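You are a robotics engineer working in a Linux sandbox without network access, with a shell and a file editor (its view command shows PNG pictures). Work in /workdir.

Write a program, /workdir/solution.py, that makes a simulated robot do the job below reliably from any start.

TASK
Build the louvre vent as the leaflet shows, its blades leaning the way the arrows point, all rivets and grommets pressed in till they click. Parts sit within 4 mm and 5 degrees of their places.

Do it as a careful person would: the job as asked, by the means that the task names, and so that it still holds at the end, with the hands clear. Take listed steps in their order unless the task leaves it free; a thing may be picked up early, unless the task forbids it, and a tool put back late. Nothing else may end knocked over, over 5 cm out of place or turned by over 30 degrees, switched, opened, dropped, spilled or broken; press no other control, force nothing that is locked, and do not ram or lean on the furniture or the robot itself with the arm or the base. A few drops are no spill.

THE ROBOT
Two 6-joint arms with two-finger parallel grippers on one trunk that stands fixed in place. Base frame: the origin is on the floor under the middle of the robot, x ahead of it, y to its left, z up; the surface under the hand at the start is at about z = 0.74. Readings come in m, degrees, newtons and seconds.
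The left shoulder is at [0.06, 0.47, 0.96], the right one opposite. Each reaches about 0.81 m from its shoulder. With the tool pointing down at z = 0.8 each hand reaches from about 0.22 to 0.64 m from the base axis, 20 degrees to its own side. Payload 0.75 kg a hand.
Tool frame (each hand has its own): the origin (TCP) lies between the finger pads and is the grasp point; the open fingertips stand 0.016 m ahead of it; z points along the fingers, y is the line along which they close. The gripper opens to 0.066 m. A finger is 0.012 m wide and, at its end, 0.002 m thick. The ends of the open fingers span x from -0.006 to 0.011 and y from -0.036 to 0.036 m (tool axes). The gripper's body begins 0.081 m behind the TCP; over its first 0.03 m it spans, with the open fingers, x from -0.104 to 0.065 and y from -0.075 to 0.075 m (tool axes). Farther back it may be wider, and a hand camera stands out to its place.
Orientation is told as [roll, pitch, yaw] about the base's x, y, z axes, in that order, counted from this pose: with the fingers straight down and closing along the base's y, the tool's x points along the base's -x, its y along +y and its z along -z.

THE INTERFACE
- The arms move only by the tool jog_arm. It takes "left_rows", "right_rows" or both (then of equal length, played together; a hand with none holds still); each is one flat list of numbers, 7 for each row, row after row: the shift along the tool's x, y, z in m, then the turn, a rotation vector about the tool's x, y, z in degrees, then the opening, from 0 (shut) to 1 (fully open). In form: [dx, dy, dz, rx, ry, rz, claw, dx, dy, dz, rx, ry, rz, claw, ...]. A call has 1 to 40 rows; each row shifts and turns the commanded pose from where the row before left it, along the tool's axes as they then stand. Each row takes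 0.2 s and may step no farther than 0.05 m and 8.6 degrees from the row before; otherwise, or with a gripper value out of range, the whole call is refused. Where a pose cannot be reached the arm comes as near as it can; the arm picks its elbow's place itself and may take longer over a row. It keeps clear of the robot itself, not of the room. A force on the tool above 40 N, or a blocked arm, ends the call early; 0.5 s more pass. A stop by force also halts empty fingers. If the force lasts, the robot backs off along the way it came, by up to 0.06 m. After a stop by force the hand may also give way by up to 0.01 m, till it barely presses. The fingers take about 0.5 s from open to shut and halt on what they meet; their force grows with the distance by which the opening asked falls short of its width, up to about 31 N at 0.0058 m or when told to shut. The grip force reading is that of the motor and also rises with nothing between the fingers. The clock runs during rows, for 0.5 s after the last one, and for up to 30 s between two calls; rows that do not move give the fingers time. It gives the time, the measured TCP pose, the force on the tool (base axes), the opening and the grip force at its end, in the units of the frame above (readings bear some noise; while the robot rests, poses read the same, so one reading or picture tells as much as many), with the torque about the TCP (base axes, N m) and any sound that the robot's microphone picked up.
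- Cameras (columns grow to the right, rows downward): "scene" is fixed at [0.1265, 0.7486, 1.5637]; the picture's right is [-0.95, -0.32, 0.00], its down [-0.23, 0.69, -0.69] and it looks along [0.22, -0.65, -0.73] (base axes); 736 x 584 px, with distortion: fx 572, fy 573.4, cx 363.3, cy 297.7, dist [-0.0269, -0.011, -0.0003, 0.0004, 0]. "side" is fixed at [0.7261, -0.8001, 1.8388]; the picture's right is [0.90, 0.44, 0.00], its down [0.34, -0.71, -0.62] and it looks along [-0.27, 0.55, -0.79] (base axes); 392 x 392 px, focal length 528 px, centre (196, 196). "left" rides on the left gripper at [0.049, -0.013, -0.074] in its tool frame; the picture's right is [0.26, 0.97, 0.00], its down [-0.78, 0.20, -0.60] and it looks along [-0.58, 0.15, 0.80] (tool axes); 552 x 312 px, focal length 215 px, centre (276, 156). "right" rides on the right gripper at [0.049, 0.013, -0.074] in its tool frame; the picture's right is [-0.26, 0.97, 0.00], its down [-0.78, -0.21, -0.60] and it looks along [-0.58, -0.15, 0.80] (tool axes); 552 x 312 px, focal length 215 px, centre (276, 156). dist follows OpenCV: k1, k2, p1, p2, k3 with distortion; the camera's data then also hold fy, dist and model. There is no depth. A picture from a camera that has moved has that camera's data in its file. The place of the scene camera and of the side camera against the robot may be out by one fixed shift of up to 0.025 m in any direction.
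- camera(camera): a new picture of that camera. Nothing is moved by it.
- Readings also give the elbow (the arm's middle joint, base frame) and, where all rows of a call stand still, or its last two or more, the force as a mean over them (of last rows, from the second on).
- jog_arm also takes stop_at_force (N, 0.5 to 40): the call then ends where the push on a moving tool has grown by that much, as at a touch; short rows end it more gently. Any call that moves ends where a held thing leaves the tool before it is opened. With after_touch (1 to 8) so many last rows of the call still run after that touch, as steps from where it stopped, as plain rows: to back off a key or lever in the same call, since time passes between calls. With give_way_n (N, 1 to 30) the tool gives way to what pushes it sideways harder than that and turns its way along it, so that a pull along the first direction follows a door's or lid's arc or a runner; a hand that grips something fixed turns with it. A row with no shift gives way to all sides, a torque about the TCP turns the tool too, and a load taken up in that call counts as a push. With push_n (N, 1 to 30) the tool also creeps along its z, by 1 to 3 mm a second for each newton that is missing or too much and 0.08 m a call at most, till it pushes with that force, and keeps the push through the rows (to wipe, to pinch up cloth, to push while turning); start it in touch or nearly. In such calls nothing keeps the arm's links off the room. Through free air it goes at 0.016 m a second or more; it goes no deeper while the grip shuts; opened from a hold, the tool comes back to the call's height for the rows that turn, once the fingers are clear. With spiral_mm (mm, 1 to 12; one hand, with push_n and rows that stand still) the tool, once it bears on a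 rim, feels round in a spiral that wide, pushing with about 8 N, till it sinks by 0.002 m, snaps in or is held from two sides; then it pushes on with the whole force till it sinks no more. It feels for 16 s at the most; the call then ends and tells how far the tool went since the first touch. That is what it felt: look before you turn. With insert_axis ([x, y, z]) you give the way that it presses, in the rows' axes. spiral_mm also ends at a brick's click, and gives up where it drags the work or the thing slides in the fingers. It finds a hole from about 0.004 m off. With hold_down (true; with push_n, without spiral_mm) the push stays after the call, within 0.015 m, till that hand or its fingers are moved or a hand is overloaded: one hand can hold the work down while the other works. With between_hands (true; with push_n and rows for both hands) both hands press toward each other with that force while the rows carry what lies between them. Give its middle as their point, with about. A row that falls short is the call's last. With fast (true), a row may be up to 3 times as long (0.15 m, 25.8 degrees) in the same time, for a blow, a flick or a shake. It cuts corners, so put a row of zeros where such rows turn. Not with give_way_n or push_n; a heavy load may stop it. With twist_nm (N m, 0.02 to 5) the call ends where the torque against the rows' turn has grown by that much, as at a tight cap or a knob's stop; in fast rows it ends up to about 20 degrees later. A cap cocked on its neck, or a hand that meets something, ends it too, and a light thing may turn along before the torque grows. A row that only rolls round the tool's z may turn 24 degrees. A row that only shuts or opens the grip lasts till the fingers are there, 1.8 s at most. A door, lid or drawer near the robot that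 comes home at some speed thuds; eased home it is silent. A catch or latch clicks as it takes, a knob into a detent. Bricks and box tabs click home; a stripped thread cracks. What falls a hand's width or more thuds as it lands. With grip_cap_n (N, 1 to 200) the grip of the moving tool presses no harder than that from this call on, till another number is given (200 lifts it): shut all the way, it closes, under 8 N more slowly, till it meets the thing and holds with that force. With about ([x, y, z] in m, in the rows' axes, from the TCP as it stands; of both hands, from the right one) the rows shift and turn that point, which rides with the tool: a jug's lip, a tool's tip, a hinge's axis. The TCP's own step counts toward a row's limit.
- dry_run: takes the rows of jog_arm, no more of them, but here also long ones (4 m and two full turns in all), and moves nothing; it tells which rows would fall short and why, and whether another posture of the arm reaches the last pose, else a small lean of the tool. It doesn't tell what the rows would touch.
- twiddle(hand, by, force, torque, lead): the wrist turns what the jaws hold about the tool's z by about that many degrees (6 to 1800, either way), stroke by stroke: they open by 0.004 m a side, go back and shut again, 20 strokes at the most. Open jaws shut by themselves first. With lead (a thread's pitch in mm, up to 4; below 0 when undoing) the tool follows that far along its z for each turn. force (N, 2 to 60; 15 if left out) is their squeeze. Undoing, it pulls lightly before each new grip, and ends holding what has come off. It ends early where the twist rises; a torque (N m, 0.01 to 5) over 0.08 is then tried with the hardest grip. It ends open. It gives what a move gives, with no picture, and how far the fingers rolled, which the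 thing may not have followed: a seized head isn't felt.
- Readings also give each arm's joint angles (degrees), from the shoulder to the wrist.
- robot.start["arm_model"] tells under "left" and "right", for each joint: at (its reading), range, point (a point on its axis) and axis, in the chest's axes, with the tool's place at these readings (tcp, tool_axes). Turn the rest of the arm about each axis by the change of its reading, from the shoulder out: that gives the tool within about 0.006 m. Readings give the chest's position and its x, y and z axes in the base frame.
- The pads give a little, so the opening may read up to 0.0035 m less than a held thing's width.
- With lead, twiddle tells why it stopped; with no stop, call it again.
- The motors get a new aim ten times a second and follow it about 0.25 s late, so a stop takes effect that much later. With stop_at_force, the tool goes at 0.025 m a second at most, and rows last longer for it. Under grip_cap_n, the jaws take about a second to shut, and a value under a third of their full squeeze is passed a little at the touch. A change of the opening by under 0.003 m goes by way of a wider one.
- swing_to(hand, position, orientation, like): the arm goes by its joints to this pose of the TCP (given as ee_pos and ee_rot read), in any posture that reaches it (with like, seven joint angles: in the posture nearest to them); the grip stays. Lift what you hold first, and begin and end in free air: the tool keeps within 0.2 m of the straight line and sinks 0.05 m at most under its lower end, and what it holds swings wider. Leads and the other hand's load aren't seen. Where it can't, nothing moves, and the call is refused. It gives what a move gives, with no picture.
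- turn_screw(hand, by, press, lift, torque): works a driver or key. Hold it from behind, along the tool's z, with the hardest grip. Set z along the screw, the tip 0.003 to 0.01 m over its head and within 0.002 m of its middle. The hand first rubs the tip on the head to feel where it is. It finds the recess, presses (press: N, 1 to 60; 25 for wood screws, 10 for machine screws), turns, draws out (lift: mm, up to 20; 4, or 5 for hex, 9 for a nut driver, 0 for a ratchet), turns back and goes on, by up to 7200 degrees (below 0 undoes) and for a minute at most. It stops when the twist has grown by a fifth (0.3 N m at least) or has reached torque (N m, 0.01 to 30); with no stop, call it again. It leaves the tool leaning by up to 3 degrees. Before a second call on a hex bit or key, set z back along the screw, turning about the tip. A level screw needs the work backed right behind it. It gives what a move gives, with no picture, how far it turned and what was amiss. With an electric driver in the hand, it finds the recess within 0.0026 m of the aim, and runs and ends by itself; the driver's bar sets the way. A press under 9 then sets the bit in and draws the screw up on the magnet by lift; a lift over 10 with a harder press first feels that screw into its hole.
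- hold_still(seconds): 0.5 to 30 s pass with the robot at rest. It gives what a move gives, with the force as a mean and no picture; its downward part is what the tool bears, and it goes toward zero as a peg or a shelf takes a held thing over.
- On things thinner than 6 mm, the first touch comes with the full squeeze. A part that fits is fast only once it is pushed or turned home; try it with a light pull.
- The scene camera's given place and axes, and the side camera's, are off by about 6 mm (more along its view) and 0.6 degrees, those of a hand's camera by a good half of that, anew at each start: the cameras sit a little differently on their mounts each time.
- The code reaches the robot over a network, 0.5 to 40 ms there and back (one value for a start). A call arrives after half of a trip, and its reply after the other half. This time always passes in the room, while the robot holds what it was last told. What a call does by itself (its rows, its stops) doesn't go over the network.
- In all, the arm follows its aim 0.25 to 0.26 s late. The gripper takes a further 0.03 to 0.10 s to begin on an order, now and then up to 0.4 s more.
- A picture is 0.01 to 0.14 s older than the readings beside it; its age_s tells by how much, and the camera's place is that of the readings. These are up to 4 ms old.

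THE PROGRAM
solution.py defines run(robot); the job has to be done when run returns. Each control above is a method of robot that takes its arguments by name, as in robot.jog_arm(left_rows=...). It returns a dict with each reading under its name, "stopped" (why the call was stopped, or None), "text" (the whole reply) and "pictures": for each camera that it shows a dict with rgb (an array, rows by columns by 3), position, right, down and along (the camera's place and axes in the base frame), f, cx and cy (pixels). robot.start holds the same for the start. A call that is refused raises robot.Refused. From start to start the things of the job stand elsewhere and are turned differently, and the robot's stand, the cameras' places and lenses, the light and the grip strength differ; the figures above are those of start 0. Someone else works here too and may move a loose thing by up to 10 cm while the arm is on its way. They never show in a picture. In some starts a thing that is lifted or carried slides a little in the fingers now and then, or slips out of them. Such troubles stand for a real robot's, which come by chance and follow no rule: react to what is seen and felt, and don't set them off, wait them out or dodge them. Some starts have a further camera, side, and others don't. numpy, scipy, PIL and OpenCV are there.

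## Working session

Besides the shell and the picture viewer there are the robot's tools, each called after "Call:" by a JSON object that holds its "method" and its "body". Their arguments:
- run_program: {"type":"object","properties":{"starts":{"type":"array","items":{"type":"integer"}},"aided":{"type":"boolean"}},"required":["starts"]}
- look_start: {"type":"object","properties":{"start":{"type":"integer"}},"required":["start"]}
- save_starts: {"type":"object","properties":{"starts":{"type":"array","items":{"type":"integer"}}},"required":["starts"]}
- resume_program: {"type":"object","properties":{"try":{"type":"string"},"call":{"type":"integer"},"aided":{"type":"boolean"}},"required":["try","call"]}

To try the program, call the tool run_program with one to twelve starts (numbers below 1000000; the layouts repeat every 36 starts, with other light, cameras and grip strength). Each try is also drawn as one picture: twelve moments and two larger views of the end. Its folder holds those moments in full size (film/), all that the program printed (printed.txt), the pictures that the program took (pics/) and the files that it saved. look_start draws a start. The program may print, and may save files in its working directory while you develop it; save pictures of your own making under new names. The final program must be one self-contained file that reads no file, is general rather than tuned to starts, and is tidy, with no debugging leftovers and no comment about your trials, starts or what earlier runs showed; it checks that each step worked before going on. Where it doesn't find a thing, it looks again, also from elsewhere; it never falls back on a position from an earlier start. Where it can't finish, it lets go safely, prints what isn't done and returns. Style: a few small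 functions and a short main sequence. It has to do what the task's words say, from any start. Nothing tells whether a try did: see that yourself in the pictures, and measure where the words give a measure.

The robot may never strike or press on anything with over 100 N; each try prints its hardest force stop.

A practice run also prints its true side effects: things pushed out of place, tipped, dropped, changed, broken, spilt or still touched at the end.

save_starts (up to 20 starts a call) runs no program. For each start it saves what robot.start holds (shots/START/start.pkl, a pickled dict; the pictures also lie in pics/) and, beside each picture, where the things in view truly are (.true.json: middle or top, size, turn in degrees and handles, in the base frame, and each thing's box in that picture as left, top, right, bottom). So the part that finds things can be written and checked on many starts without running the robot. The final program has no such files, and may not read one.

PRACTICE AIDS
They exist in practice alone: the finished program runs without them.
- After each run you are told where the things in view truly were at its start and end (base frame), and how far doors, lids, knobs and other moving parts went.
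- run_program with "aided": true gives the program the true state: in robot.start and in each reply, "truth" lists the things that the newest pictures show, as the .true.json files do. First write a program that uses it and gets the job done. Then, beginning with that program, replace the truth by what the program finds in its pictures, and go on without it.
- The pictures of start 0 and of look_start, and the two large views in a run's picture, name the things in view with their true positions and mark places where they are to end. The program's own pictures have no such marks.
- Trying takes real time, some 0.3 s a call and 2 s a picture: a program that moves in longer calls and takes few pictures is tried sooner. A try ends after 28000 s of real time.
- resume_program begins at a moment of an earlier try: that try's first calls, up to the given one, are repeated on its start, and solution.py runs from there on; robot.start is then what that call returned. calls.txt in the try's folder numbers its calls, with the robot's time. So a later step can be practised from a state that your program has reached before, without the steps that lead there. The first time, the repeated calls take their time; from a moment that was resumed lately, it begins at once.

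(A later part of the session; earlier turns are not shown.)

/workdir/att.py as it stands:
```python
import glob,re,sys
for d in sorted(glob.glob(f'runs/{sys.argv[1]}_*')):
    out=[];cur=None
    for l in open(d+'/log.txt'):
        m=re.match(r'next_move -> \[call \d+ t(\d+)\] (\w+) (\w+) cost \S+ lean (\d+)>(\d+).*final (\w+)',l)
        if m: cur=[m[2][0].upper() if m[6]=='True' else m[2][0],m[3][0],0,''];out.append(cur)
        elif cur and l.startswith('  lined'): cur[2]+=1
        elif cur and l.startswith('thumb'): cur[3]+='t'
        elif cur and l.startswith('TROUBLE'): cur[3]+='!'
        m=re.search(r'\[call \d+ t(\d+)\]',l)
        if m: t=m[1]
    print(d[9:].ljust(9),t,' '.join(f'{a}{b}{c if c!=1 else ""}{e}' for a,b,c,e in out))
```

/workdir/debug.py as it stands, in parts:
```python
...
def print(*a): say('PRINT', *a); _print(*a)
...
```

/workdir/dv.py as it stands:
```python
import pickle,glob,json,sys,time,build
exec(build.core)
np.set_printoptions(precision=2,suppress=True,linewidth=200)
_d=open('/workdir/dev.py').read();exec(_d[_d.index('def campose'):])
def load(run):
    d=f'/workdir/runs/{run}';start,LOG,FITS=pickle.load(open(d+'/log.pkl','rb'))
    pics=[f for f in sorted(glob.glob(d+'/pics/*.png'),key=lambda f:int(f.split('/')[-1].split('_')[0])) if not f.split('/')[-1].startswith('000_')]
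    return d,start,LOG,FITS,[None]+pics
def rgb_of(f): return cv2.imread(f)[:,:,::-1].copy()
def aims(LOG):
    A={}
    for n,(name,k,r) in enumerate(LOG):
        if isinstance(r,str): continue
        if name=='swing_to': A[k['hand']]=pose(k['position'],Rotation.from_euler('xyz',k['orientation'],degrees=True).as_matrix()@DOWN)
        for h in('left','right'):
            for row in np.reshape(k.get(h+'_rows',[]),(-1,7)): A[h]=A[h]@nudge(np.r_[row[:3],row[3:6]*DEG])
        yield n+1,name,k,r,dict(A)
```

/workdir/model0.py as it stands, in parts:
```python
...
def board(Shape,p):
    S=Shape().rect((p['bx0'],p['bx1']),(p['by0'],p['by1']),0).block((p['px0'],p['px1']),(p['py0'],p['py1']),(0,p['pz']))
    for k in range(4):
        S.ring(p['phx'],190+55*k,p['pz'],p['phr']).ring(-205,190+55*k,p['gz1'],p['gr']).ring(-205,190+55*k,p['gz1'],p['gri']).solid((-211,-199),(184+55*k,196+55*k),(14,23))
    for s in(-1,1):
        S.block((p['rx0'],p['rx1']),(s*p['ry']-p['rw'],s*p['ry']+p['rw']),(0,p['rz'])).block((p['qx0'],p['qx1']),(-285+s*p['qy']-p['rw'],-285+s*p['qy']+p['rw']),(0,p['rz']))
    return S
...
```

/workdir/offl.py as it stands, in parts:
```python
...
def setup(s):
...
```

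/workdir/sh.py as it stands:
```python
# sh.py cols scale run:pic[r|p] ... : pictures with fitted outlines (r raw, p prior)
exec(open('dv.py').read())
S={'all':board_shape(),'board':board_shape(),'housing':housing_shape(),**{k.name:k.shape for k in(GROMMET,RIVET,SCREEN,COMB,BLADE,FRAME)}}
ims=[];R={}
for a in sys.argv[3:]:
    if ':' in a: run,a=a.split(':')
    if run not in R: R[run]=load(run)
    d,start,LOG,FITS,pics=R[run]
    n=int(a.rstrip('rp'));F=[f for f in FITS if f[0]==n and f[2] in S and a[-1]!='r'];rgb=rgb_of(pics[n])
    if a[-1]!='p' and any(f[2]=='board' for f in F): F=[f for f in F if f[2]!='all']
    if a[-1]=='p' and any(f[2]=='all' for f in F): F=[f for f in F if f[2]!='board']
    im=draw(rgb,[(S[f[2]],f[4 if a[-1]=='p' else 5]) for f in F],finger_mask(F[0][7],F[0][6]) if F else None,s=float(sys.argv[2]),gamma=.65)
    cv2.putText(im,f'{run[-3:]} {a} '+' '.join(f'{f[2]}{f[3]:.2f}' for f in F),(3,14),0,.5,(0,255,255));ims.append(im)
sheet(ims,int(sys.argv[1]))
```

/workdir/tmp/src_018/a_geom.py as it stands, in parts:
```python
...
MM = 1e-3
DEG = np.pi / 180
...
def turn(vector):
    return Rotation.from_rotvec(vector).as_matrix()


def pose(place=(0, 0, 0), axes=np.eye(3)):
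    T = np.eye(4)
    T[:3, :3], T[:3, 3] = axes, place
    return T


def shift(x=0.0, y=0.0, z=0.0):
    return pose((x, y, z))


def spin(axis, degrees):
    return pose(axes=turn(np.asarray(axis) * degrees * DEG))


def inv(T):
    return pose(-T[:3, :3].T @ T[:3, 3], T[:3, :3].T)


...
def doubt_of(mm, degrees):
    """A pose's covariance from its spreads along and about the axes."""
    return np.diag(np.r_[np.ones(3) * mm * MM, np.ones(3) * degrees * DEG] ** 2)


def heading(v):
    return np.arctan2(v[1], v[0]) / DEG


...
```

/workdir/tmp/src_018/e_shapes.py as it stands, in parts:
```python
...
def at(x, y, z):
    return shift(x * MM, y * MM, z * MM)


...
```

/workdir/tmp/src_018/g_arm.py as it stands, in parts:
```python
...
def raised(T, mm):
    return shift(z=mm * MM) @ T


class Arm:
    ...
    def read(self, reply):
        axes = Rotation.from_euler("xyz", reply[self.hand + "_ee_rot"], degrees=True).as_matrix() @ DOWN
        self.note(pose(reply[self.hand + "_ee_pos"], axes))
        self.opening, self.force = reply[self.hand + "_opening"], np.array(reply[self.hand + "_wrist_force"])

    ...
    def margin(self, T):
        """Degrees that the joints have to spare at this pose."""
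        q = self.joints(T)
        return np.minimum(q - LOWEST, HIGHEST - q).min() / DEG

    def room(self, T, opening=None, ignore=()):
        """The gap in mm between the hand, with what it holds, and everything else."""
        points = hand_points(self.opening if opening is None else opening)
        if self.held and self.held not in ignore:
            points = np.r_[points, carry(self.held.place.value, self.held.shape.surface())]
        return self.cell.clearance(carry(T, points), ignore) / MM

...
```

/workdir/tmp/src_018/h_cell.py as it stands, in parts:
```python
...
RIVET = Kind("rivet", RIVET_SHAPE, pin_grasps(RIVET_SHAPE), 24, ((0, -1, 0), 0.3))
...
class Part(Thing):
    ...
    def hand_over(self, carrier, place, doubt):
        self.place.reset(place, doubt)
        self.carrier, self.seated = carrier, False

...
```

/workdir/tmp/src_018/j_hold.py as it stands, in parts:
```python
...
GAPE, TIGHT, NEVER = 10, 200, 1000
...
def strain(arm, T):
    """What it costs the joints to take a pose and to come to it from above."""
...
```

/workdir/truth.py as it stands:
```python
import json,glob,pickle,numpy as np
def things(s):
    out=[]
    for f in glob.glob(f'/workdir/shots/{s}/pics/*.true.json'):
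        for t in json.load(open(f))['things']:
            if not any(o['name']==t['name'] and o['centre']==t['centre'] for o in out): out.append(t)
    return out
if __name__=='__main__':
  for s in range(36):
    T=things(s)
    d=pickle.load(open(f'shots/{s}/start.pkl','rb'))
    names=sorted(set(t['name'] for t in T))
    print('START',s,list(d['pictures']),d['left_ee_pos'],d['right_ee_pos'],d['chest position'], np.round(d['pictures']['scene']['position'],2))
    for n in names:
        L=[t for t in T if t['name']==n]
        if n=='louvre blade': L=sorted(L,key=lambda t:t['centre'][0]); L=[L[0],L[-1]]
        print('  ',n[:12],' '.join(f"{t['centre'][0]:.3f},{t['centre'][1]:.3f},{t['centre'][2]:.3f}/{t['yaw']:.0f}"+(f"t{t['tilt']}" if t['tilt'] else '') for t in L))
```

View /workdir/runs/018_start142/film/04_337s.png

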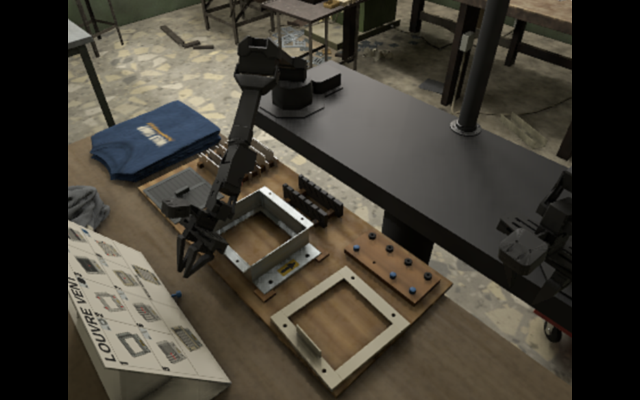

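```bash
cd /workdir; for r in $(ls -d runs/*_start{34,70,106,142} 2>/dev/null); do echo $r; grep -h "next_move.*rivet.* from \[2" $r/log.txt | cut -c1-150; done; cat fake.py | head -80
```

```text
runs/004_start34
runs/011_start34
runs/012_start34
runs/013_start34
runs/014_start34
runs/016_start106
runs/017_start106
runs/018_start142
next_move -> [call 145 t316] rivet right cost 300.3 lean 51>20 from [226.7  -4.   -1.2] to [-70.  180.    7.3] final False
next_move -> [call 145 t316] rivet right cost 300.3 lean 51>20 from [226.7  -4.   -1.2] to [-70.  180.    7.3] final False
next_move -> [call 175 t390] rivet right cost 305.3 lean 51>20 from [224.5  -3.7  -1.5] to [-70.  180.    7.3] final False
next_move -> [call 206 t458] rivet right cost 102.3 lean 51>20 from [231.    5.9  -1.6] to [-70.  180.    7.3] final False
# offline stand-in: ideal arms, perfect sight. Checks code paths, clearances, reach and time.
src=open('offl.py').read();exec(src[:src.index('OUT=[]')])
class Fake:
    Refused=RuntimeError
    def __init__(s,start):
        s.start=start;s.t=0;s.n=0;s.cmd={};s.open={'left':.066,'right':.066};s.low=[];s.cell=None
        s.T={h:pose(start[h+'_ee_pos'],Rotation.from_euler('xyz',start[h+'_ee_rot'],degrees=True).as_matrix()@DOWN) for h in s.open}
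    def reply(s,text=''):
        r={'stopped':None,'text':text}
        for h,T in s.T.items(): r.update({h+'_ee_pos':T[:3,3],h+'_ee_rot':Rotation.from_matrix(T[:3,:3]@DOWN).as_euler('xyz',degrees=True),h+'_opening':s.open[h],h+'_wrist_force':[0,0,0]})
        return r
    def go(s,h):
        q=joints_for(h,s.cmd[h]);q=q+sag(h,q+sag(h,q));p=joints_for(h,s.T[h]);s.T[h]=chain(h,np.clip(p,q-FRICTION,q+FRICTION))[0]
    def swing_to(s,hand,position,orientation,like):
        s.cmd[hand]=pose(position,Rotation.from_euler('xyz',orientation,degrees=True).as_matrix()@DOWN);s.go(hand);s.t+=1.5;return s.reply()
    def jog_arm(s,**k):
        h='left' if 'left_rows' in k else 'right';s.n+=1;s.t+=.5;o='left' if h=='right' else 'right'
        for row in np.reshape(k[h+'_rows'],(-1,7)):
            s.cmd[h]=s.cmd[h]@nudge(np.r_[row[:3],row[3:6]*DEG]);s.go(h);s.open[h]=row[6]*FULL_OPENING;s.t+=.2
            s.low.append((HAND_SHAPE.distance(carry(inv(s.T[o])@s.T[h],hand_points(.06))),s.n))
        return s.reply()
class View:
    def __init__(s,arm): s.arm=arm;s.cell=arm.cell;s.located=True;PIC[0]+=1
    def locate(s): return True
    def sees(s,t,*a): return True
    def best_of(s,*a): return 0,None
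    def odds(s,t,T): return 10*(inv(t.pose())@T)[0,0]
PIC=[0]
def calibrate(arm): arm.swing(joints_for(arm.hand, hand_pose((0.36, arm.side * 0.17, 1.04), 0, 15)))
def find_housing(cell,a): pass
def seek(cell,*parts):
    for p in parts:
        if p.lost(): p.place.value=free(cell,p,holes(cell))[0].place
def grips(arm,g): return True
def slide_board(cell,goal,w): cell.board.place.value=inv(cell.table.pose())@goal()
def lag(*a): return 0
_press=press
def press(move,T,forces): _press(move,T,forces[:1]);move.arm.cell.snaps+=1
_watch=watch
def watch(arm,point):
    _watch(arm,point);e=arm.eye();d=point-e[:3,3];W.append(f'{arm.hand[0]}{np.linalg.norm(d)*100:.0f}/{np.arccos(-unit(d)[2])/DEG:.0f}/{heading(d):.0f}')
if __name__=='__main__':
  for s in map(int,sys.argv[1:]):
    cell=setup(s);f=Fake(cell.robot.start);cell.robot=f;Cell_=Cell;Cell=lambda r:cell;W=[];PIC[0]=0;t0=time.time()
    try: run(f)
    except Trouble as e: print('TROUBLE',e)
    Cell=Cell_;print(s,f'sim {f.t:.0f} calls {f.n} pics {PIC[0]} nearest hands {min(f.low)[0]*1e3:.0f}@{min(f.low)[1]} cpu {time.time()-t0:.0f}',' '.join(W),flush=True)grep: runs/004_start34/log.txt: No such file or directory
```

```bash
cd /workdir; cat offl.py | head -40; for r in 011_start34 012_start34 013_start34 014_start34 016_start106 017_start106; do echo $r; grep -h "next_move.*rivet" runs/$r/log.txt | cut -c1-150 | uniq| head -7; done
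```

```text
# offline planner check with true places
exec(open('dv.py').read())
from truth import things
class R: pass
def setup(s):
    r=R();r.start=pickle.load(open(f'shots/{s}/start.pkl','rb'));cell=Cell(r);T=things(s)
    cb=sorted([t for t in T if 'comb' in t['name']],key=lambda t:-t['centre'][0])[0]
    B=pose([*cb["centre"][:2],.752],turn(Z*cb["yaw"]*DEG))@at(155,0,0);cell.table.place.value=B
    f=[t for t in T if 'frame' in t['name']][0];cell.frame.place.value=inv(B)@pose([*f['centre'][:2],.752])@spin(Z,f['yaw']+90)
    for rv,t in zip(cell.rivets,[t for t in T if 'rivet' in t['name']]):
        P=pose(t['centre'])@spin(Z,t['yaw'])@(spin(Y,90) if 60<t['tilt']<120 else spin(X,180) if t['tilt']>120 else np.eye(4))@at(0,0,1)
        rv.place.value=inv(B)@P
    return cell
OUT=[]
def pick(arm,part,grasp): arm.held_=part;arm.g=grasp.pose
def put(move):
    arm,seat,turn=move.arm,move.seat,move.turn
    part=arm.held_;T0=part.pose()@arm.g;part.carrier=seat.carrier;part.place.value=seat.place@turn;T1=seat.pose(seat.early)@turn@arm.g
    ln=lambda T:np.arccos(-T[2,2])/DEG
    OUT.append(f'{part.name[0]}{arm.hand[0].upper()}{ln(T0):.0f}>{ln(T1):.0f}m{min(arm.margin(T0),arm.margin(T1)):.0f}')
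for s in map(int,sys.argv[1:]):
    cell=setup(s);OUT.clear();t0=time.time()
    def stow(cell):
        for rv in cell.rivets:
            if rv.place.value[2,3]<-.1: rv.place.value=free(cell,rv,holes(cell))[0].place;continue
            bring(cell,rv,free(cell,rv,holes(cell)))
        cell.board.place.value=shift(WORKING_DISTANCE-cell.board.pose()[0,3])
    for step in (stow,fit_grommets, fit_screen, fit_combs, fit_blades, fit_frame, fit_rivets):
        try: step(cell)
        except Trouble as e: OUT.append(f'!!{e}!!')
        OUT.append('|')
    print(s,' '.join(OUT),f'{time.time()-t0:.0f}s',flush=True)
011_start34
012_start34
013_start34
014_start34
next_move -> [call 73 t274] rivet left cost 6.2 lean 30>60 from [-222.5  470.9   -5.5] to [-150.   189.9   14. ] final True
next_move -> [call 95 t322] rivet left cost 0.3 lean 10>10 from [-206.2  133.9   12.1] to [-150.   299.9   14. ] final True
next_move -> [call 118 t356] rivet left cost 0.3 lean 10>10 from [-108.   434.8    0.6] to [-150.   354.9   14. ] final True
next_move -> [call 142 t388] rivet NO PLAN
next_move -> [call 175 t444] rivet NO PLAN
next_move -> [call 661 t1202] rivet NO PLAN
next_move -> [call 667 t1224] rivet NO PLAN
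016_start106
next_move -> [call 60 t244] rivet left cost 10.5 lean 40>50 from [-222.6  470.4   -5.4] to [-150.   354.9   14. ] final True
next_move -> [call 84 t307] rivet left cost 0.3 lean 10>10 from [-206.3  134.    12.1] to [-150.   299.9   14. ] final True
next_move -> [call 107 t342] rivet left cost 0.3 lean 10>10 from [-108.6  435.     0.4] to [-150.   189.9   14. ] final True
next_move -> [call 133 t379] rivet NO PLAN
next_move -> [call 171 t447] rivet NO PLAN
next_move -> [call 779 t1472] rivet NO PLAN
next_move -> [call 784 t1500] rivet NO PLAN
017_start106
next_move -> [call 59 t180] rivet left cost 10.2 lean 40>50 from [-222.7  470.6   -5.3] to [-150.   354.9   14. ] final True
next_move -> [call 80 t228] rivet left cost 0.3 lean 10>10 from [-206.2  134.1   12.1] to [-150.   299.9   14. ] final True
next_move -> [call 109 t269] rivet left cost 0.3 lean 10>10 from [-108.8  434.8    0.1] to [-150.   189.9   14. ] final True
```

```bash
cd /workdir; cat > t38.py <<'E'
src=open('offl.py').read();exec(src[:src.index('OUT=[]')])
cell=setup(34); print(cell.board.pose()[:3,3]*1e3)
T0=cell.table.pose()
for r in cell.rivets: r.place.value=at(0,0,-200)
rv=cell.rivets[0]; arm=cell.arms[1]
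P=pose((0.4646,-0.133,0.752),turn(Z*-1*DEG))@at(226.7,-4,-1.2)@spin(Z,-24)@spin(Y,112)
print(P)
rv.hand_over(cell.table,inv(T0)@P,doubt_of(1,1))
for bx in (0.463,0.448,0.433):
    cell.board.place.value=shift(bx-T0[0,3])
    out=[]
    for g in RIVET.grasps:
        for k,t in enumerate(RIVET.turns):
            T=P@t@g.pose; s=strain(arm,T)
            if s<NEVER:
                rooms=[arm.room(raised(T,h),(g.width+GAPE)*MM,[rv]) for h in (3,13,23,33,50)]
                out.append((s+g.cost,s,g.cost,g.width,round(np.arccos(-T[2,2])/DEG),round(heading(T[:3,2])),round(arm.margin(T),1),np.round(rooms).tolist()))
    print(bx)
    for o in sorted(out,key=lambda o:o[0]):
        if min(o[-1])>-3: print('  ',np.round(o[:-1],1),o[-1])
E
export OMP_NUM_THREADS=1; python3 t38.py
```

```text
[ 525. -130.  752.]
[[-0.34  0.42  0.84  0.69]
 [ 0.16  0.91 -0.39 -0.14]
 [-0.93  0.   -0.37  0.75]
 [ 0.    0.    0.    1.  ]]
0.463
   [19.9 14.1  5.8 14.6 43.  22.   1. ] [0.0, 2.0, 4.0, 12.0, 12.0]
   [20.4 14.6  5.8 14.6 45.  15.   0.8] [-0.0, 2.0, 4.0, 12.0, 12.0]
   [20.5 14.7  5.8 14.6 42.  29.   0.6] [-0.0, 2.0, 3.0, 12.0, 12.0]
   [20.9 14.1  6.8 14.6 43.  22.   1. ] [0.0, 2.0, 0.0, 2.0, 11.0]
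   [21.3 14.5  6.8 14.6 42.  29.   0.9] [-0.0, -1.0, 1.0, 11.0, 12.0]
   [21.6 14.8  6.8 14.6 45.  15.   0.6] [-1.0, 2.0, 4.0, 0.0, 8.0]
   [56.9 50.1  6.8 14.6 41.  44.  -1.5] [-1.0, 2.0, 3.0, 12.0, 12.0]
   [64.8 14.  50.8 16.1 54.  43.   1.9] [-1.0, -0.0, 2.0, 10.0, 7.0]
   [97.1 46.3 50.8 16.1 41.  44.  -1.4] [0.0, 1.0, -1.0, 1.0, 15.0]
   [105.7  54.9  50.8  16.1  41.   44.   -1.8] [-2.0, -1.0, 1.0, 9.0, 9.0]
0.448
   [19.9 14.1  5.8 14.6 43.  22.   1. ] [0.0, 2.0, 4.0, 12.0, 12.0]
   [20.4 14.6  5.8 14.6 45.  15.   0.8] [-0.0, 2.0, 4.0, 12.0, 12.0]
   [20.5 14.7  5.8 14.6 42.  29.   0.6] [-0.0, 2.0, 3.0, 12.0, 12.0]
   [20.9 14.1  6.8 14.6 43.  22.   1. ] [0.0, 2.0, 4.0, 7.0, 12.0]
   [21.3 14.5  6.8 14.6 42.  29.   0.9] [-0.0, 2.0, 3.0, 12.0, 12.0]
   [21.6 14.8  6.8 14.6 45.  15.   0.6] [-1.0, 2.0, 4.0, 9.0, 12.0]
   [56.9 50.1  6.8 14.6 41.  44.  -1.5] [-1.0, 2.0, 3.0, 12.0, 12.0]
   [64.8 14.  50.8 16.1 54.  43.   1.9] [-1.0, -0.0, 2.0, 10.0, 10.0]
   [97.1 46.3 50.8 16.1 41.  44.  -1.4] [0.0, 4.0, 1.0, 1.0, 15.0]
   [105.7  54.9  50.8  16.1  41.   44.   -1.8] [-2.0, -1.0, 1.0, 9.0, 9.0]
0.433
   [19.9 14.1  5.8 14.6 43.  22.   1. ] [0.0, 2.0, 4.0, 12.0, 12.0]
   [20.4 14.6  5.8 14.6 45.  15.   0.8] [-0.0, 2.0, 4.0, 12.0, 12.0]
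   [20.5 14.7  5.8 14.6 42.  29.   0.6] [-0.0, 2.0, 3.0, 12.0, 12.0]
   [20.9 14.1  6.8 14.6 43.  22.   1. ] [0.0, 2.0, 4.0, 12.0, 12.0]
   [21.3 14.5  6.8 14.6 42.  29.   0.9] [-0.0, 2.0, 3.0, 12.0, 12.0]
   [21.6 14.8  6.8 14.6 45.  15.   0.6] [-0.0, 2.0, 4.0, 12.0, 12.0]
   [56.9 50.1  6.8 14.6 41.  44.  -1.5] [-1.0, 2.0, 3.0, 12.0, 12.0]
   [64.8 14.  50.8 16.1 54.  43.   1.9] [-1.0, -0.0, 2.0, 10.0, 10.0]
   [97.1 46.3 50.8 16.1 41.  44.  -1.4] [0.0, 5.0, 6.0, 12.0, 15.0]
   [105.7  54.9  50.8  16.1  41.   44.   -1.8] [-2.0, -1.0, 1.0, 9.0, 9.0]
```

```bash
cd /workdir; sed -i 's/spin(Z,-24)/spin(Z,156)/' t38.py; export OMP_NUM_THREADS=1; python3 t38.py; python3 sh.py 2 1.5 018_start142:43 44 45 57
```

```text
[ 525. -130.  752.]
[[ 0.34 -0.42 -0.84  0.69]
 [-0.16 -0.91  0.39 -0.14]
 [-0.93  0.   -0.37  0.75]
 [ 0.    0.    0.    1.  ]]
0.463
   [60.4  9.6 50.8 16.1 51.  12.   2.3] [0.0, 6.0, 14.0, 11.0, 4.0]
0.448
   [17.7 10.9  6.8 14.6 51.  12.   2.4] [-1.0, 9.0, 14.0, 18.0, 16.0]
   [60.4  9.6 50.8 16.1 51.  12.   2.3] [3.0, 10.0, 14.0, 17.0, 18.0]
0.433
   [17.7 10.9  6.8 14.6 51.  12.   2.4] [-1.0, 9.0, 14.0, 18.0, 25.0]
   [60.4  9.6 50.8 16.1 51.  12.   2.3] [3.0, 10.0, 14.0, 17.0, 25.0]
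```

View /workdir/tmp/a.png

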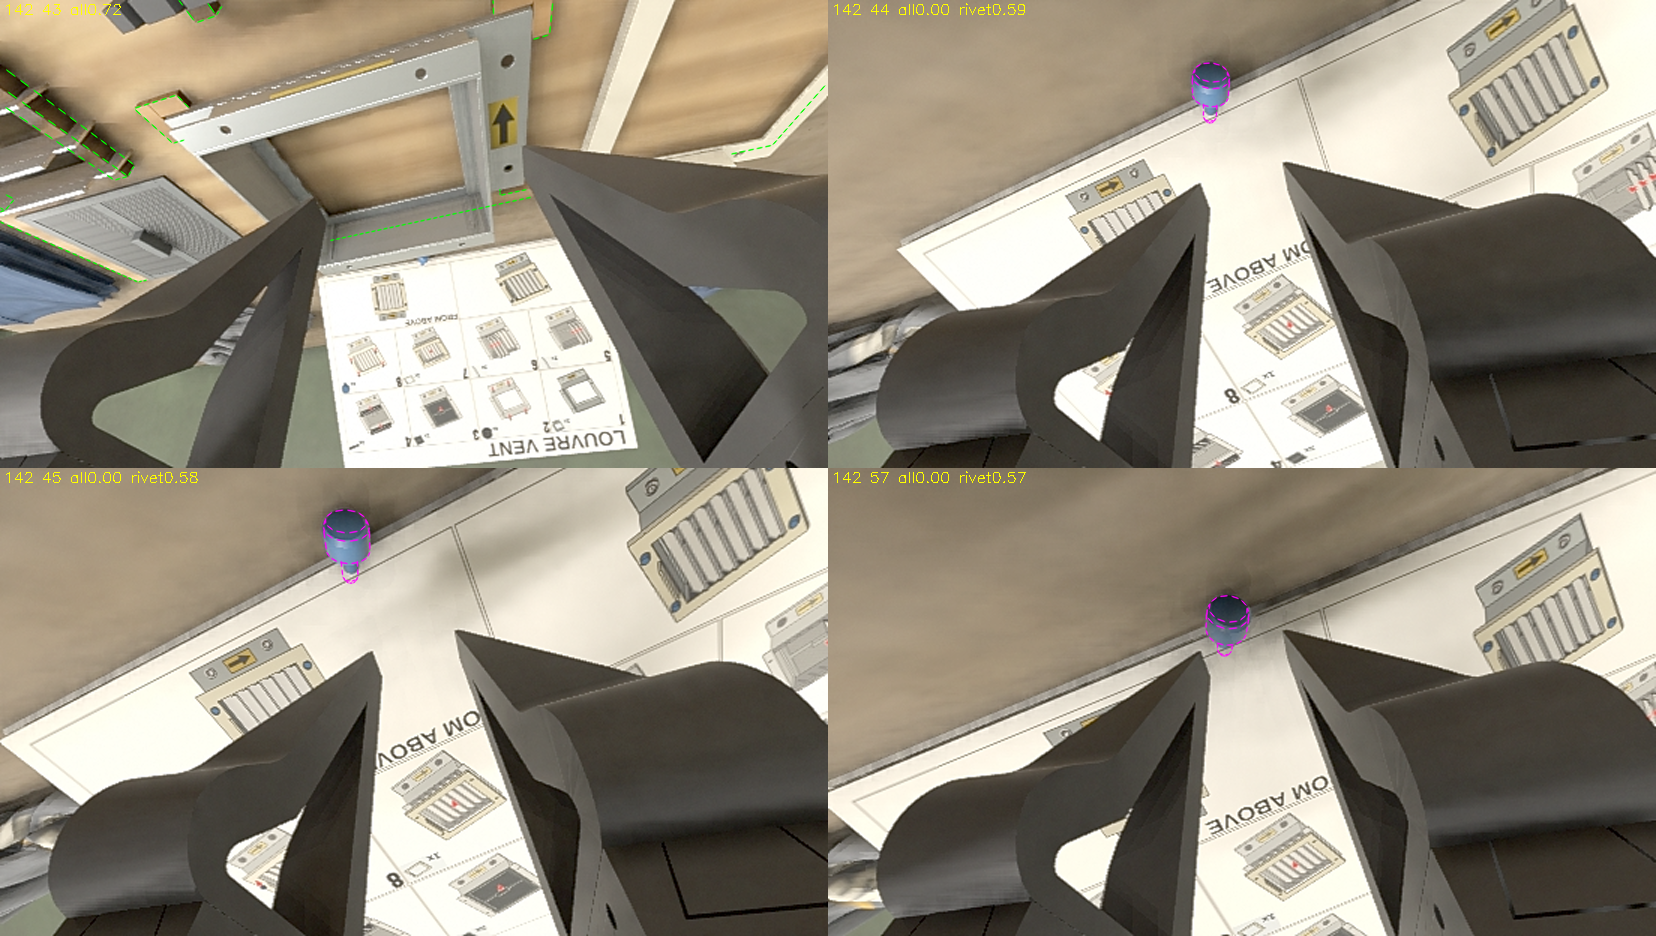

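```bash
cd /workdir; cat runs/018_start113/printed.txt; sed -n '/^next_move.*screen/,/^next_move.*comb/p' runs/018_start113/log.txt | grep -v -e " all q" -e "housing q" -e odds| sed 's/  */ /g' | cut -c1-140 | head -120
```

```text
the grommet is not where it was; that was attempt 1
the screen has slid between the fingers; that was attempt 1
the screen has slid between the fingers; that was attempt 2
the screen has slid between the fingers; that was attempt 3
the screen has slid between the fingers; that was attempt 4
the left arm was stopped; that was attempt 1
calls 1401 pics 505 sim 1966.1 cpu 120
next_move -> [call 304 t550] screen right cost 2.0 lean 15>15 from [ 42. -285.5 0. ] to [ 0. 0. 10.] final True
 pic 76 r screen q0.64 [-0.3 1.3 0.4 -0.1 -0. 0.7]
 pic 77 r screen q0.66 [-0.2 0. 0.3 -0. 0. 0.1]
take_hold -> [call 314 t572] True screen opening 11.0 err [-0. 0.1 -0.1 -0.2 0. 0.1] q [ 19.8 33.5 100.5 -4.5 33.2 26.5]
 pic 78 l screen q0.61/0.71 [-1.4 1. 2. 0.7 -0.3 -0.3]
 pic 79 r screen q0.63 [-0.4 -0.4 -0. -0.4 0. 0. ]
cramped -> [call 319 t585] False [-0.5 0.4 0.4 -0.1 0.2 -0.2]
 pic 80 l screen q0.66 [-0.2 0.9 0.9 0.2 0.4 -0.1]
 pic 81 r screen q0.64 [-0.1 -0. -0.2 -0. -0.3 0. ]
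 lined [call 324 t590] [ 0.1 0.9 -0.1 0.1 -0.1 -0. ] aside [0. 0.] waist 48
 pic 82 l screen q0.61/0.60 [ 0.3 -0.1 0.3 0.1 -0.2 -0. ]
 pic 83 r screen q0.63 [-0.1 -0. -0.2 -0. 0.1 0. ]
 at 63 lag 1.5 [-0.4 1.6 -1. 0. 0.1 0.2] F [2. 1. 1.]
 pic 84 l screen q0.62/0.62 [ 0.2 -0.1 0. 0. -0.1 0. ]
 pic 85 r screen q0.64 [-0.1 -0. -0.1 -0. 0. -0. ]
 at 63 lag 1.8 [ 0.7 1.9 0.2 0.5 -0.2 -0.2] F [ 7. 10. -3.]
 pic 86 l screen q0.64 [-0. -0.1 0.5 0. 0. -0. ]
 pic 87 r screen q0.63/0.63 [-0.1 -0. -0.4 -0. 0. -0. ]
 at 56 lag 2.0 [-1.7 1.9 -1.3 0.2 0.4 0. ] F [-5. -6. -1.]
 pic 89 r housing WIDE q0.57/0.73 [3.5 1.8 1.1 0. 0. 0.1]
 pic 88 l screen q0.60/0.60 [ 2.9 0.9 0.6 -0. 0. 0.1]
 pic 89 r screen q0.62/0.63 [-0.1 0.1 -0.2 -0.1 0.1 -0. ]
 at 48 lag 2.2 [-2.3 -1.5 -2.9 -0.2 0.4 -0.1] F [-5. -8. 1.]
 pic 90 l screen q0.62/0.63 [ 0.1 0.2 0.4 -0. 0.5 -0. ]
 pic 91 r screen q0.62/0.62 [-0.1 -0. -0.4 0. -0.5 0. ]
 at 48 lag 1.9 [ 1.8 1.3 0.4 0.1 -0.2 0.2] F [ 3. 4. -2.]
 pic 92 l screen q0.57/0.57 [ 0.3 0.1 0.4 -0. -0.8 -0.1]
 pic 93 r screen q0.60/0.60 [-0. 0. -0.5 -0.2 -0.4 -0.1]
 at 36 lag 4.9 [ 1.1 1.3 2.5 0.1 -1.6 0.1] F [ 0. -0. 4.]
 pic 94 l screen q0.55/0.58 [ 0.4 0.1 0.4 0. -0.9 -0. ]
 pic 95 r screen q0.62/0.63 [ 0.1 0.1 -0.3 0. -0.9 0.1]
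 at 36 lag 2.1 [-1.7 -0.8 -3.5 -0.1 -2.7 -0.1] F [2. 2. 2.]
 pic 96 l screen q0.54/0.63 [ 1.5 0.1 -0.1 -0.1 -1.8 -0.1]
 pic 97 r screen WIDE q0.46/0.62 [ 0.1 0.1 -0. -0.1 -5.3 -0.1]
 at 24 lag 11.9 [ 1.4 1.7 2.3 -0.1 -7.2 -0.1] F [-8. -9. 3.]
 pic 98 l screen q0.59/0.59 [ 0.2 -0.1 0.7 -0. -0.7 -0.1]
 pic 99 r screen q0.61/0.61 [ 0. 0. -0.6 0. -1.5 0. ]
 at 24 lag 10.1 [ 0.4 1.3 -2. 0. -9.2 -0.1] F [-1. -1. 4.]
cramped -> [call 358 t613] False [-3.7 0.1 1.8 -0.4 12.4 -0.3]
 pic 100 l screen q0.67 [-0.8 0.6 1.1 0.2 -0.6 -0.2]
 pic 101 r screen q0.64 [-0. 0. -0.2 0.1 -0.4 0. ]
 lined [call 367 t622] [-0.1 1.2 -0.3 0.2 -0.1 -0. ] aside [-0.4 0.4] waist 47
 pic 102 l screen q0.60/0.61 [ 0.3 0.1 0.6 0.1 -0.2 0.1]
 pic 103 r screen q0.63/0.63 [-0.1 -0. -0.3 0. 0.2 0. ]
 at 63 lag 0.8 [ 0.1 0.9 -0.3 0.2 0.1 0.1] F [1. 2. 2.]
 pic 104 l screen q0.61/0.61 [-0.1 0.3 -0. 0.1 -0.1 0. ]
 pic 105 r screen q0.63 [-0. 0. -0. -0. 0. 0.]
 at 63 lag 1.5 [ 1.1 1.2 0.8 0.1 -0.1 0.2] F [ 8. 11. -1.]
 pic 106 l screen q0.65 [ 0.2 0. 0.9 0. 0.1 -0. ]
 pic 107 r screen q0.62/0.62 [-0.1 -0. -0.6 0. -0.1 0. ]
 at 56 lag 1.4 [-1.2 0.3 -1.2 0.2 0.4 -0.3] F [-8. -8. -0.]
 pic 108 l screen q0.60/0.60 [ 0.4 0.1 0.3 -0. -0. 0.1]
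 pic 109 r screen q0.62/0.63 [-0.1 -0. -0.4 -0. 0.1 -0. ]
 at 48 lag 0.7 [ 0.4 0.1 -1.2 0.1 0.5 -0.2] F [-6. -7. 1.]
 pic 110 l screen q0.61/0.61 [ 0.2 0.2 0.5 -0. 0.2 0.1]
 pic 111 r screen q0.61/0.60 [-0.1 -0. -0.5 -0. -0.1 -0. ]
 at 48 lag 0.8 [ 0.7 0.6 -0.2 0.3 0.1 -0.1] F [ 9. 11. -1.]
 pic 112 l screen q0.55/0.59 [ 0.1 0.1 0.7 -0. -0.7 -0. ]
 pic 113 r screen q0.64 [-0.2 -0. -0.6 -0.1 -0.3 -0. ]
 at 36 lag 4.6 [ 0.9 1.1 2.7 0.2 -1.2 -0.1] F [2. 0. 6.]
 pic 114 l screen q0.61/0.61 [ 0.7 -0.1 0. -0. -2.9 0. ]
 pic 115 r screen q0.62/0.61 [-0.1 -0. -0.2 0. 0.1 0. ]
 at 36 lag 4.1 [ 1.4 0.5 -1.2 0. -4. 0.1] F [2. 3. 3.]
cramped -> [call 394 t640] True [-5.1 0.1 2.6 -0.4 17.2 -0.4]
TROUBLE [call 394 t640] put the screen has slid between the fingers
PRINT the screen has slid between the fingers; that was attempt 1
recover [call 394 t640] 
put_back [call 394 t640] 
 pic 116 r screen q0.63/0.63 [ 0. 0. 0. -0. -0.3 0.1]
cramped -> [call 398 t652] False [-5.2 0.1 2.7 -0.3 17.5 -0.3]
 pic 117 r screen q0.63 [-0. 0. -0. 0. -0. 0.]
 lined [call 403 t658] [-0.4 0.8 -0.7 0.1 0.2 0.1] aside [0. 0.] waist 19
 at 8 lag 1.2 [0.8 0.8 0.1 0. 0. 0.2] F [3. 1. 2.]
 at 0 lag 2.1 [ 1.4 0.9 1.6 0.1 -0.3 -0.1] F [3. 1. 9.]
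 pic 119 r screen q0.60/0.70 [ 2. 2.2 1.2 0.4 -1.1 0.6]
next_move -> [call 416 t695] screen right cost 2.2 lean 21>20 from [ 43.1 -282.5 1.1] to [ 0. 0. 10.] final True
 pic 120 r screen q0.65 [ 1.2 0.3 -0.3 -0.3 0.8 0. ]
 pic 121 r screen q0.64 [ 0.4 0.1 -0. -0.1 0.2 0.1]
take_hold -> [call 424 t707] True screen opening 10.7 err [ 0.3 -0.1 1. 0.1 0. -0.1] q [ 20.8 32.6 104. -11.7 26.2 33.1]
 pic 122 l screen q0.62/0.62 [-0.2 -0.2 0.8 0.2 0.3 0. ]
 pic 123 r screen q0.64 [-0.1 -0.3 -0.1 -0.2 -0.2 0.1]
cramped -> [call 429 t720] False [ 0.3 0.2 1.1 0.1 -0.1 0. ]
 pic 124 l screen q0.66 [ 0. -0.2 -0.2 0. -0.2 0. ]
 pic 125 r screen q0.63 [-0. -0. 0.1 -0. 0.1 -0. ]
 lined [call 434 t725] [-0.9 0.4 0.4 -0.1 0.1 0.2] aside [0. 0.] waist 48
 pic 126 l screen q0.67 [-0.2 0.7 1.5 0.2 0.8 -0.2]
 pic 127 r screen q0.63 [ 0.1 -0. -0.6 -0. -0.5 0. ]
 at 63 lag 2.6 [-1.5 2.4 0.4 0.6 0.4 0.4] F [1. 2. 2.]
 pic 128 l screen q0.61/0.62 [-0.1 0.2 -0.1 0.1 0. -0. ]
 pic 129 r screen q0.64 [ 0. -0. -0.1 -0. -0.2 0. ]
 at 63 lag 1.9 [ 1. 1.6 1.3 0.2 -0.2 0.3] F [ 6. 7. -1.]
 pic 130 l screen q0.65 [ 0.4 -0.2 0.4 0.1 -0.1 -0. ]
 pic 131 r screen q0.63/0.63 [-0. -0. -0.3 -0. 0.1 -0. ]
 at 56 lag 1.8 [-1.6 1.5 -1.5 0.1 0.2 0.1] F [-6. -6. -0.]
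 pic 132 l screen q0.63/0.63 [ 0.3 -0.1 0.5 0.1 0.1 0. ]
 pic 133 r screen q0.61/0.61 [-0.1 0. -0.3 -0.1 -0. -0.1]
 at 48 lag 1.3 [-0.7 1.3 -0.9 0.1 0.4 0.2] F [-3. -5. 0.]
 pic 134 l screen q0.62/0.62 [-0.1 -0. 0.3 0. 0.4 -0. ]
 pic 135 r screen q0.61/0.61 [-0.1 0. -0.3 -0.1 -0.3 -0. ]
 at 48 lag 1.2 [-0.2 1.2 0.3 0.1 0.4 0.3] F [ 6. 8. -3.]
 pic 137 r all WIDE q0.60/0.73 [-0.7 1.8 1.2 0.2 0.1 0.1]
 pic 136 l screen q0.58/0.58 [-0.1 0.2 0.5 -0.1 -1.1 -0.3]
 pic 137 r screen q0.59/0.59 [ 0. 0. -0.5 -0.1 -1. -0. ]
 at 36 lag 4.5 [ 0.8 1.1 1.3 0.1 -2.4 0.1] F [1. 3. 4.]
 pic 138 l screen q0.58/0.60 [ 0.2 0. 0.2 0. -0.7 -0.1]
 pic 139 r screen q0.59/0.59 [-0.1 0. -0.2 -0.1 -0.6 0. ]
 at 36 lag 1.7 [-1.2 0.2 -3.8 -0.2 -2.9 0.2] F [1. 1. 2.]
 pic 140 l screen q0.62/0.63 [ 0.9 -0.2 0.3 0. -4.4 -0.2]
 pic 141 r screen q0.61/0.62 [ 0.3 0.1 -0.2 0. -1.2 -0. ]
 at 24 lag 10.8 [-0. 1.2 3.1 0.1 -5.8 -0. ] F [-6. -7. 4.]
 pic 142 l screen q0.61/0.61 [ 0.4 -0.1 0.5 0.1 -1.4 -0. ]
 pic 143 r screen q0.60/0.61 [ 0.1 0. -0.4 0.1 -1.5 0. ]
 at 24 lag 10.1 [-0.1 0.5 -0.7 0.1 -8.2 0.3] F [-0. 0. 5.]
cramped -> [call 468 t748] False [-2.2 0.2 2.3 -0. 11.6 -0.4]
 pic 144 l screen q0.68 [-0.1 0.2 0.8 0.1 -0.6 -0. ]
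 pic 145 r screen q0.65 [-0.1 0. -0.1 0.1 -0.6 0. ]
 lined [call 473 t752] [-0.7 0.4 1. 0.1 -0.1 0.2] aside [-0.4 0.4] waist 48
 pic 146 l screen q0.65 [ 0.1 0.6 1.4 0.1 0.7 -0.1]
 pic 147 r screen q0.64 [-0. 0. -0.7 -0. -0.4 0. ]
 at 63 lag 1.6 [-1.8 0.2 -0.6 0.1 0.7 -0.1] F [-0. -1. 0.]
```

```bash
cd /workdir; export OMP_NUM_THREADS=1; python3 sh.py 2 1.7 018_start113:94r 95r 98r 99r; python3 t34.py screen 018 | tail -20; python3 att.py 018
```

```text
018_start109  [1] in slot [ 0.2 -0.8  0.1  0.1 -0.1] [0.7 0.2]
018_start112  [1] in slot [ 0.3 -0.2  0.1 -0.3 -0.1] [1.  0.1]
018_start113  [3, 3, 3, 3, 1] in slot [-0.2  0.4  0.  -0.   0.1] [1.5 0.8]
018_start119  [1] in slot [ 0.1  0.7  0.1 -0.1  0. ] [0.7 0. ]
018_start126  [1] in slot [ 0.3 -0.2  0.2 -0.2  0.1] [0.9 1.1]
018_start128  [1] in slot [-0.7  0.6 -0.1  0.  -0.1] [0.7 0.5]
018_start134  [1] in slot [ 0.2  0.6 -0.2 -0.3 -0.1] [0.3 0.6]
018_start137  [5, 1] in slot [ 0.3  0.2 -0.1 -0.1 -0.1] [1.  0.2]
018_start138  [1] in slot [-1.  -0.8  0.  -0.3  0.1] [0.4 0.1]
018_start139  [1] in slot [-0.1  0.3  0.1 -0.2  0.2] [1.4 0.8]
018_start142  [1] in slot [-0.5  0.7  0.5 -0.2  0.2] [1.1 0.2]
018_start143  [1] in slot [-0.3  1.4 -0.1 -0.2  0. ] [0.2 0.1]
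Counter({'all': 29, 6: 9, 5: 2, 1: 1})
1.0 [-2.9  1.7 -2.5  0.   0.5 -0.2] [0. 0. 0. 0. 0. 0.]
5.0 [ 0.   0.2 -0.8  0.1 -6.  -0.1] [1.4 0.2 0.3 0.1 2.  0.2]
6.0 [ 0.4  0.3  0.2  0.1 -7.8  0.1] [0.3 0.6 1.8 0.1 1.2 0.2]
start109  1580 Rl0 Rl5 Rl0 Rl Rl0 Rl Rl0 Rl gl Gr2 gl Grt Glt Gl sr Sl Cr Cl Br2 Br Br Br Br Br Fl8 Rlt Rl2 Rl Rl
start112  1341 Rl0 Rl Rl0 Rl Rl0 Rl Rl0 Rl gl Gr5 gl Gr Gl Gl sr Sl Cr Cl Br Br Br Br Br Br Fl Rl Rl Rl Rl
start113  1958 Rl0 Rl Rl0 Rl Rl0 Rl Rl0 Rl Gr gl Gr Gl Gl0! Glt Sr3! Sr3! Sr3! Sr3! Sr Cr Cl Br Br Br Br Br Br Fl Rr Rl Rl2 Rl!
start119  1364 Rl0 Rl rl0 rl Rl rl0 rl Rl Rl0 Rl Gr gl Gr Gl Gl Sr Cr Cl Br Br Br Br Br Br Fl Rr Rl Rl Rl
start126  1262 Rl0 Rl Rl0 Rl Rl0 Rl Rl0 Rl2 Gr gl Gr Gl Gl Sr Cr Cl Br Br Br Br Br Br Fl Rr2 Rl Rl Rl
start128  1281 Rl0 Rl Rl0 Rl Rl0 Rl Rl0 Rl Grt gl Gr3 Gl Gl Sr Cr Cl Br Br Br Br Br Br Fl Rr Rl Rl Rl
start134  1855 Rl0 Rl Rl0 Rl Rl0 Rl rl0 rl Rl Grt gl Gr Gl Glt Sr Cr Cl Br Brt Br Br Brt! Bl0! Bl0! Brt! Br Br2 Fl Rr2 Rl Rl2 Rl
start137  1735 Rl0 Rl Rl0 Rl Rl0 Rl Rl0 Rl Gr gl Gr Gl Gl2 Sr5! Sr Cr Cl Br Br Br Br Br Br Fl Rr Rl4 Rl2 Rl7t
start138  1259 Rl0 Rl Rl0 Rl Rl0 Rl Rl0 Rl Gr gl Gr2 Gl2 Gl Sr Cr Cl Br Br Br Br Br Br Fl Rr Rl Rl2 Rl
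start139  1310 Rl0 Rl Rl0 Rl Rl0 Rl Rl0 Rl Gr gl Gr Gl Gl Sr Cr Cl Br Br Br Br Br Br Fl Rr2 Rl Rl Rl
start142  2255 Rl0 Rl Rl0 Rl Rl0 Rl rr0 rr0! rr0! rr rl Rl2 Gr Gr3 Gl Gl Sr Cr Cr Br2 Br7 Br Br Br4 Br Fl7! fl Fr Rr5 Rr5! Rr Rr8 Rl
start143  1417 Rl0 Rl Rl0 Rl Rl0 Rl Rl0 Rl gl Gr gl Gr Gl Gl Sr Cr Cl Br Brt Br Br Br Br Fl Rl3 Rl Rl Rl
```

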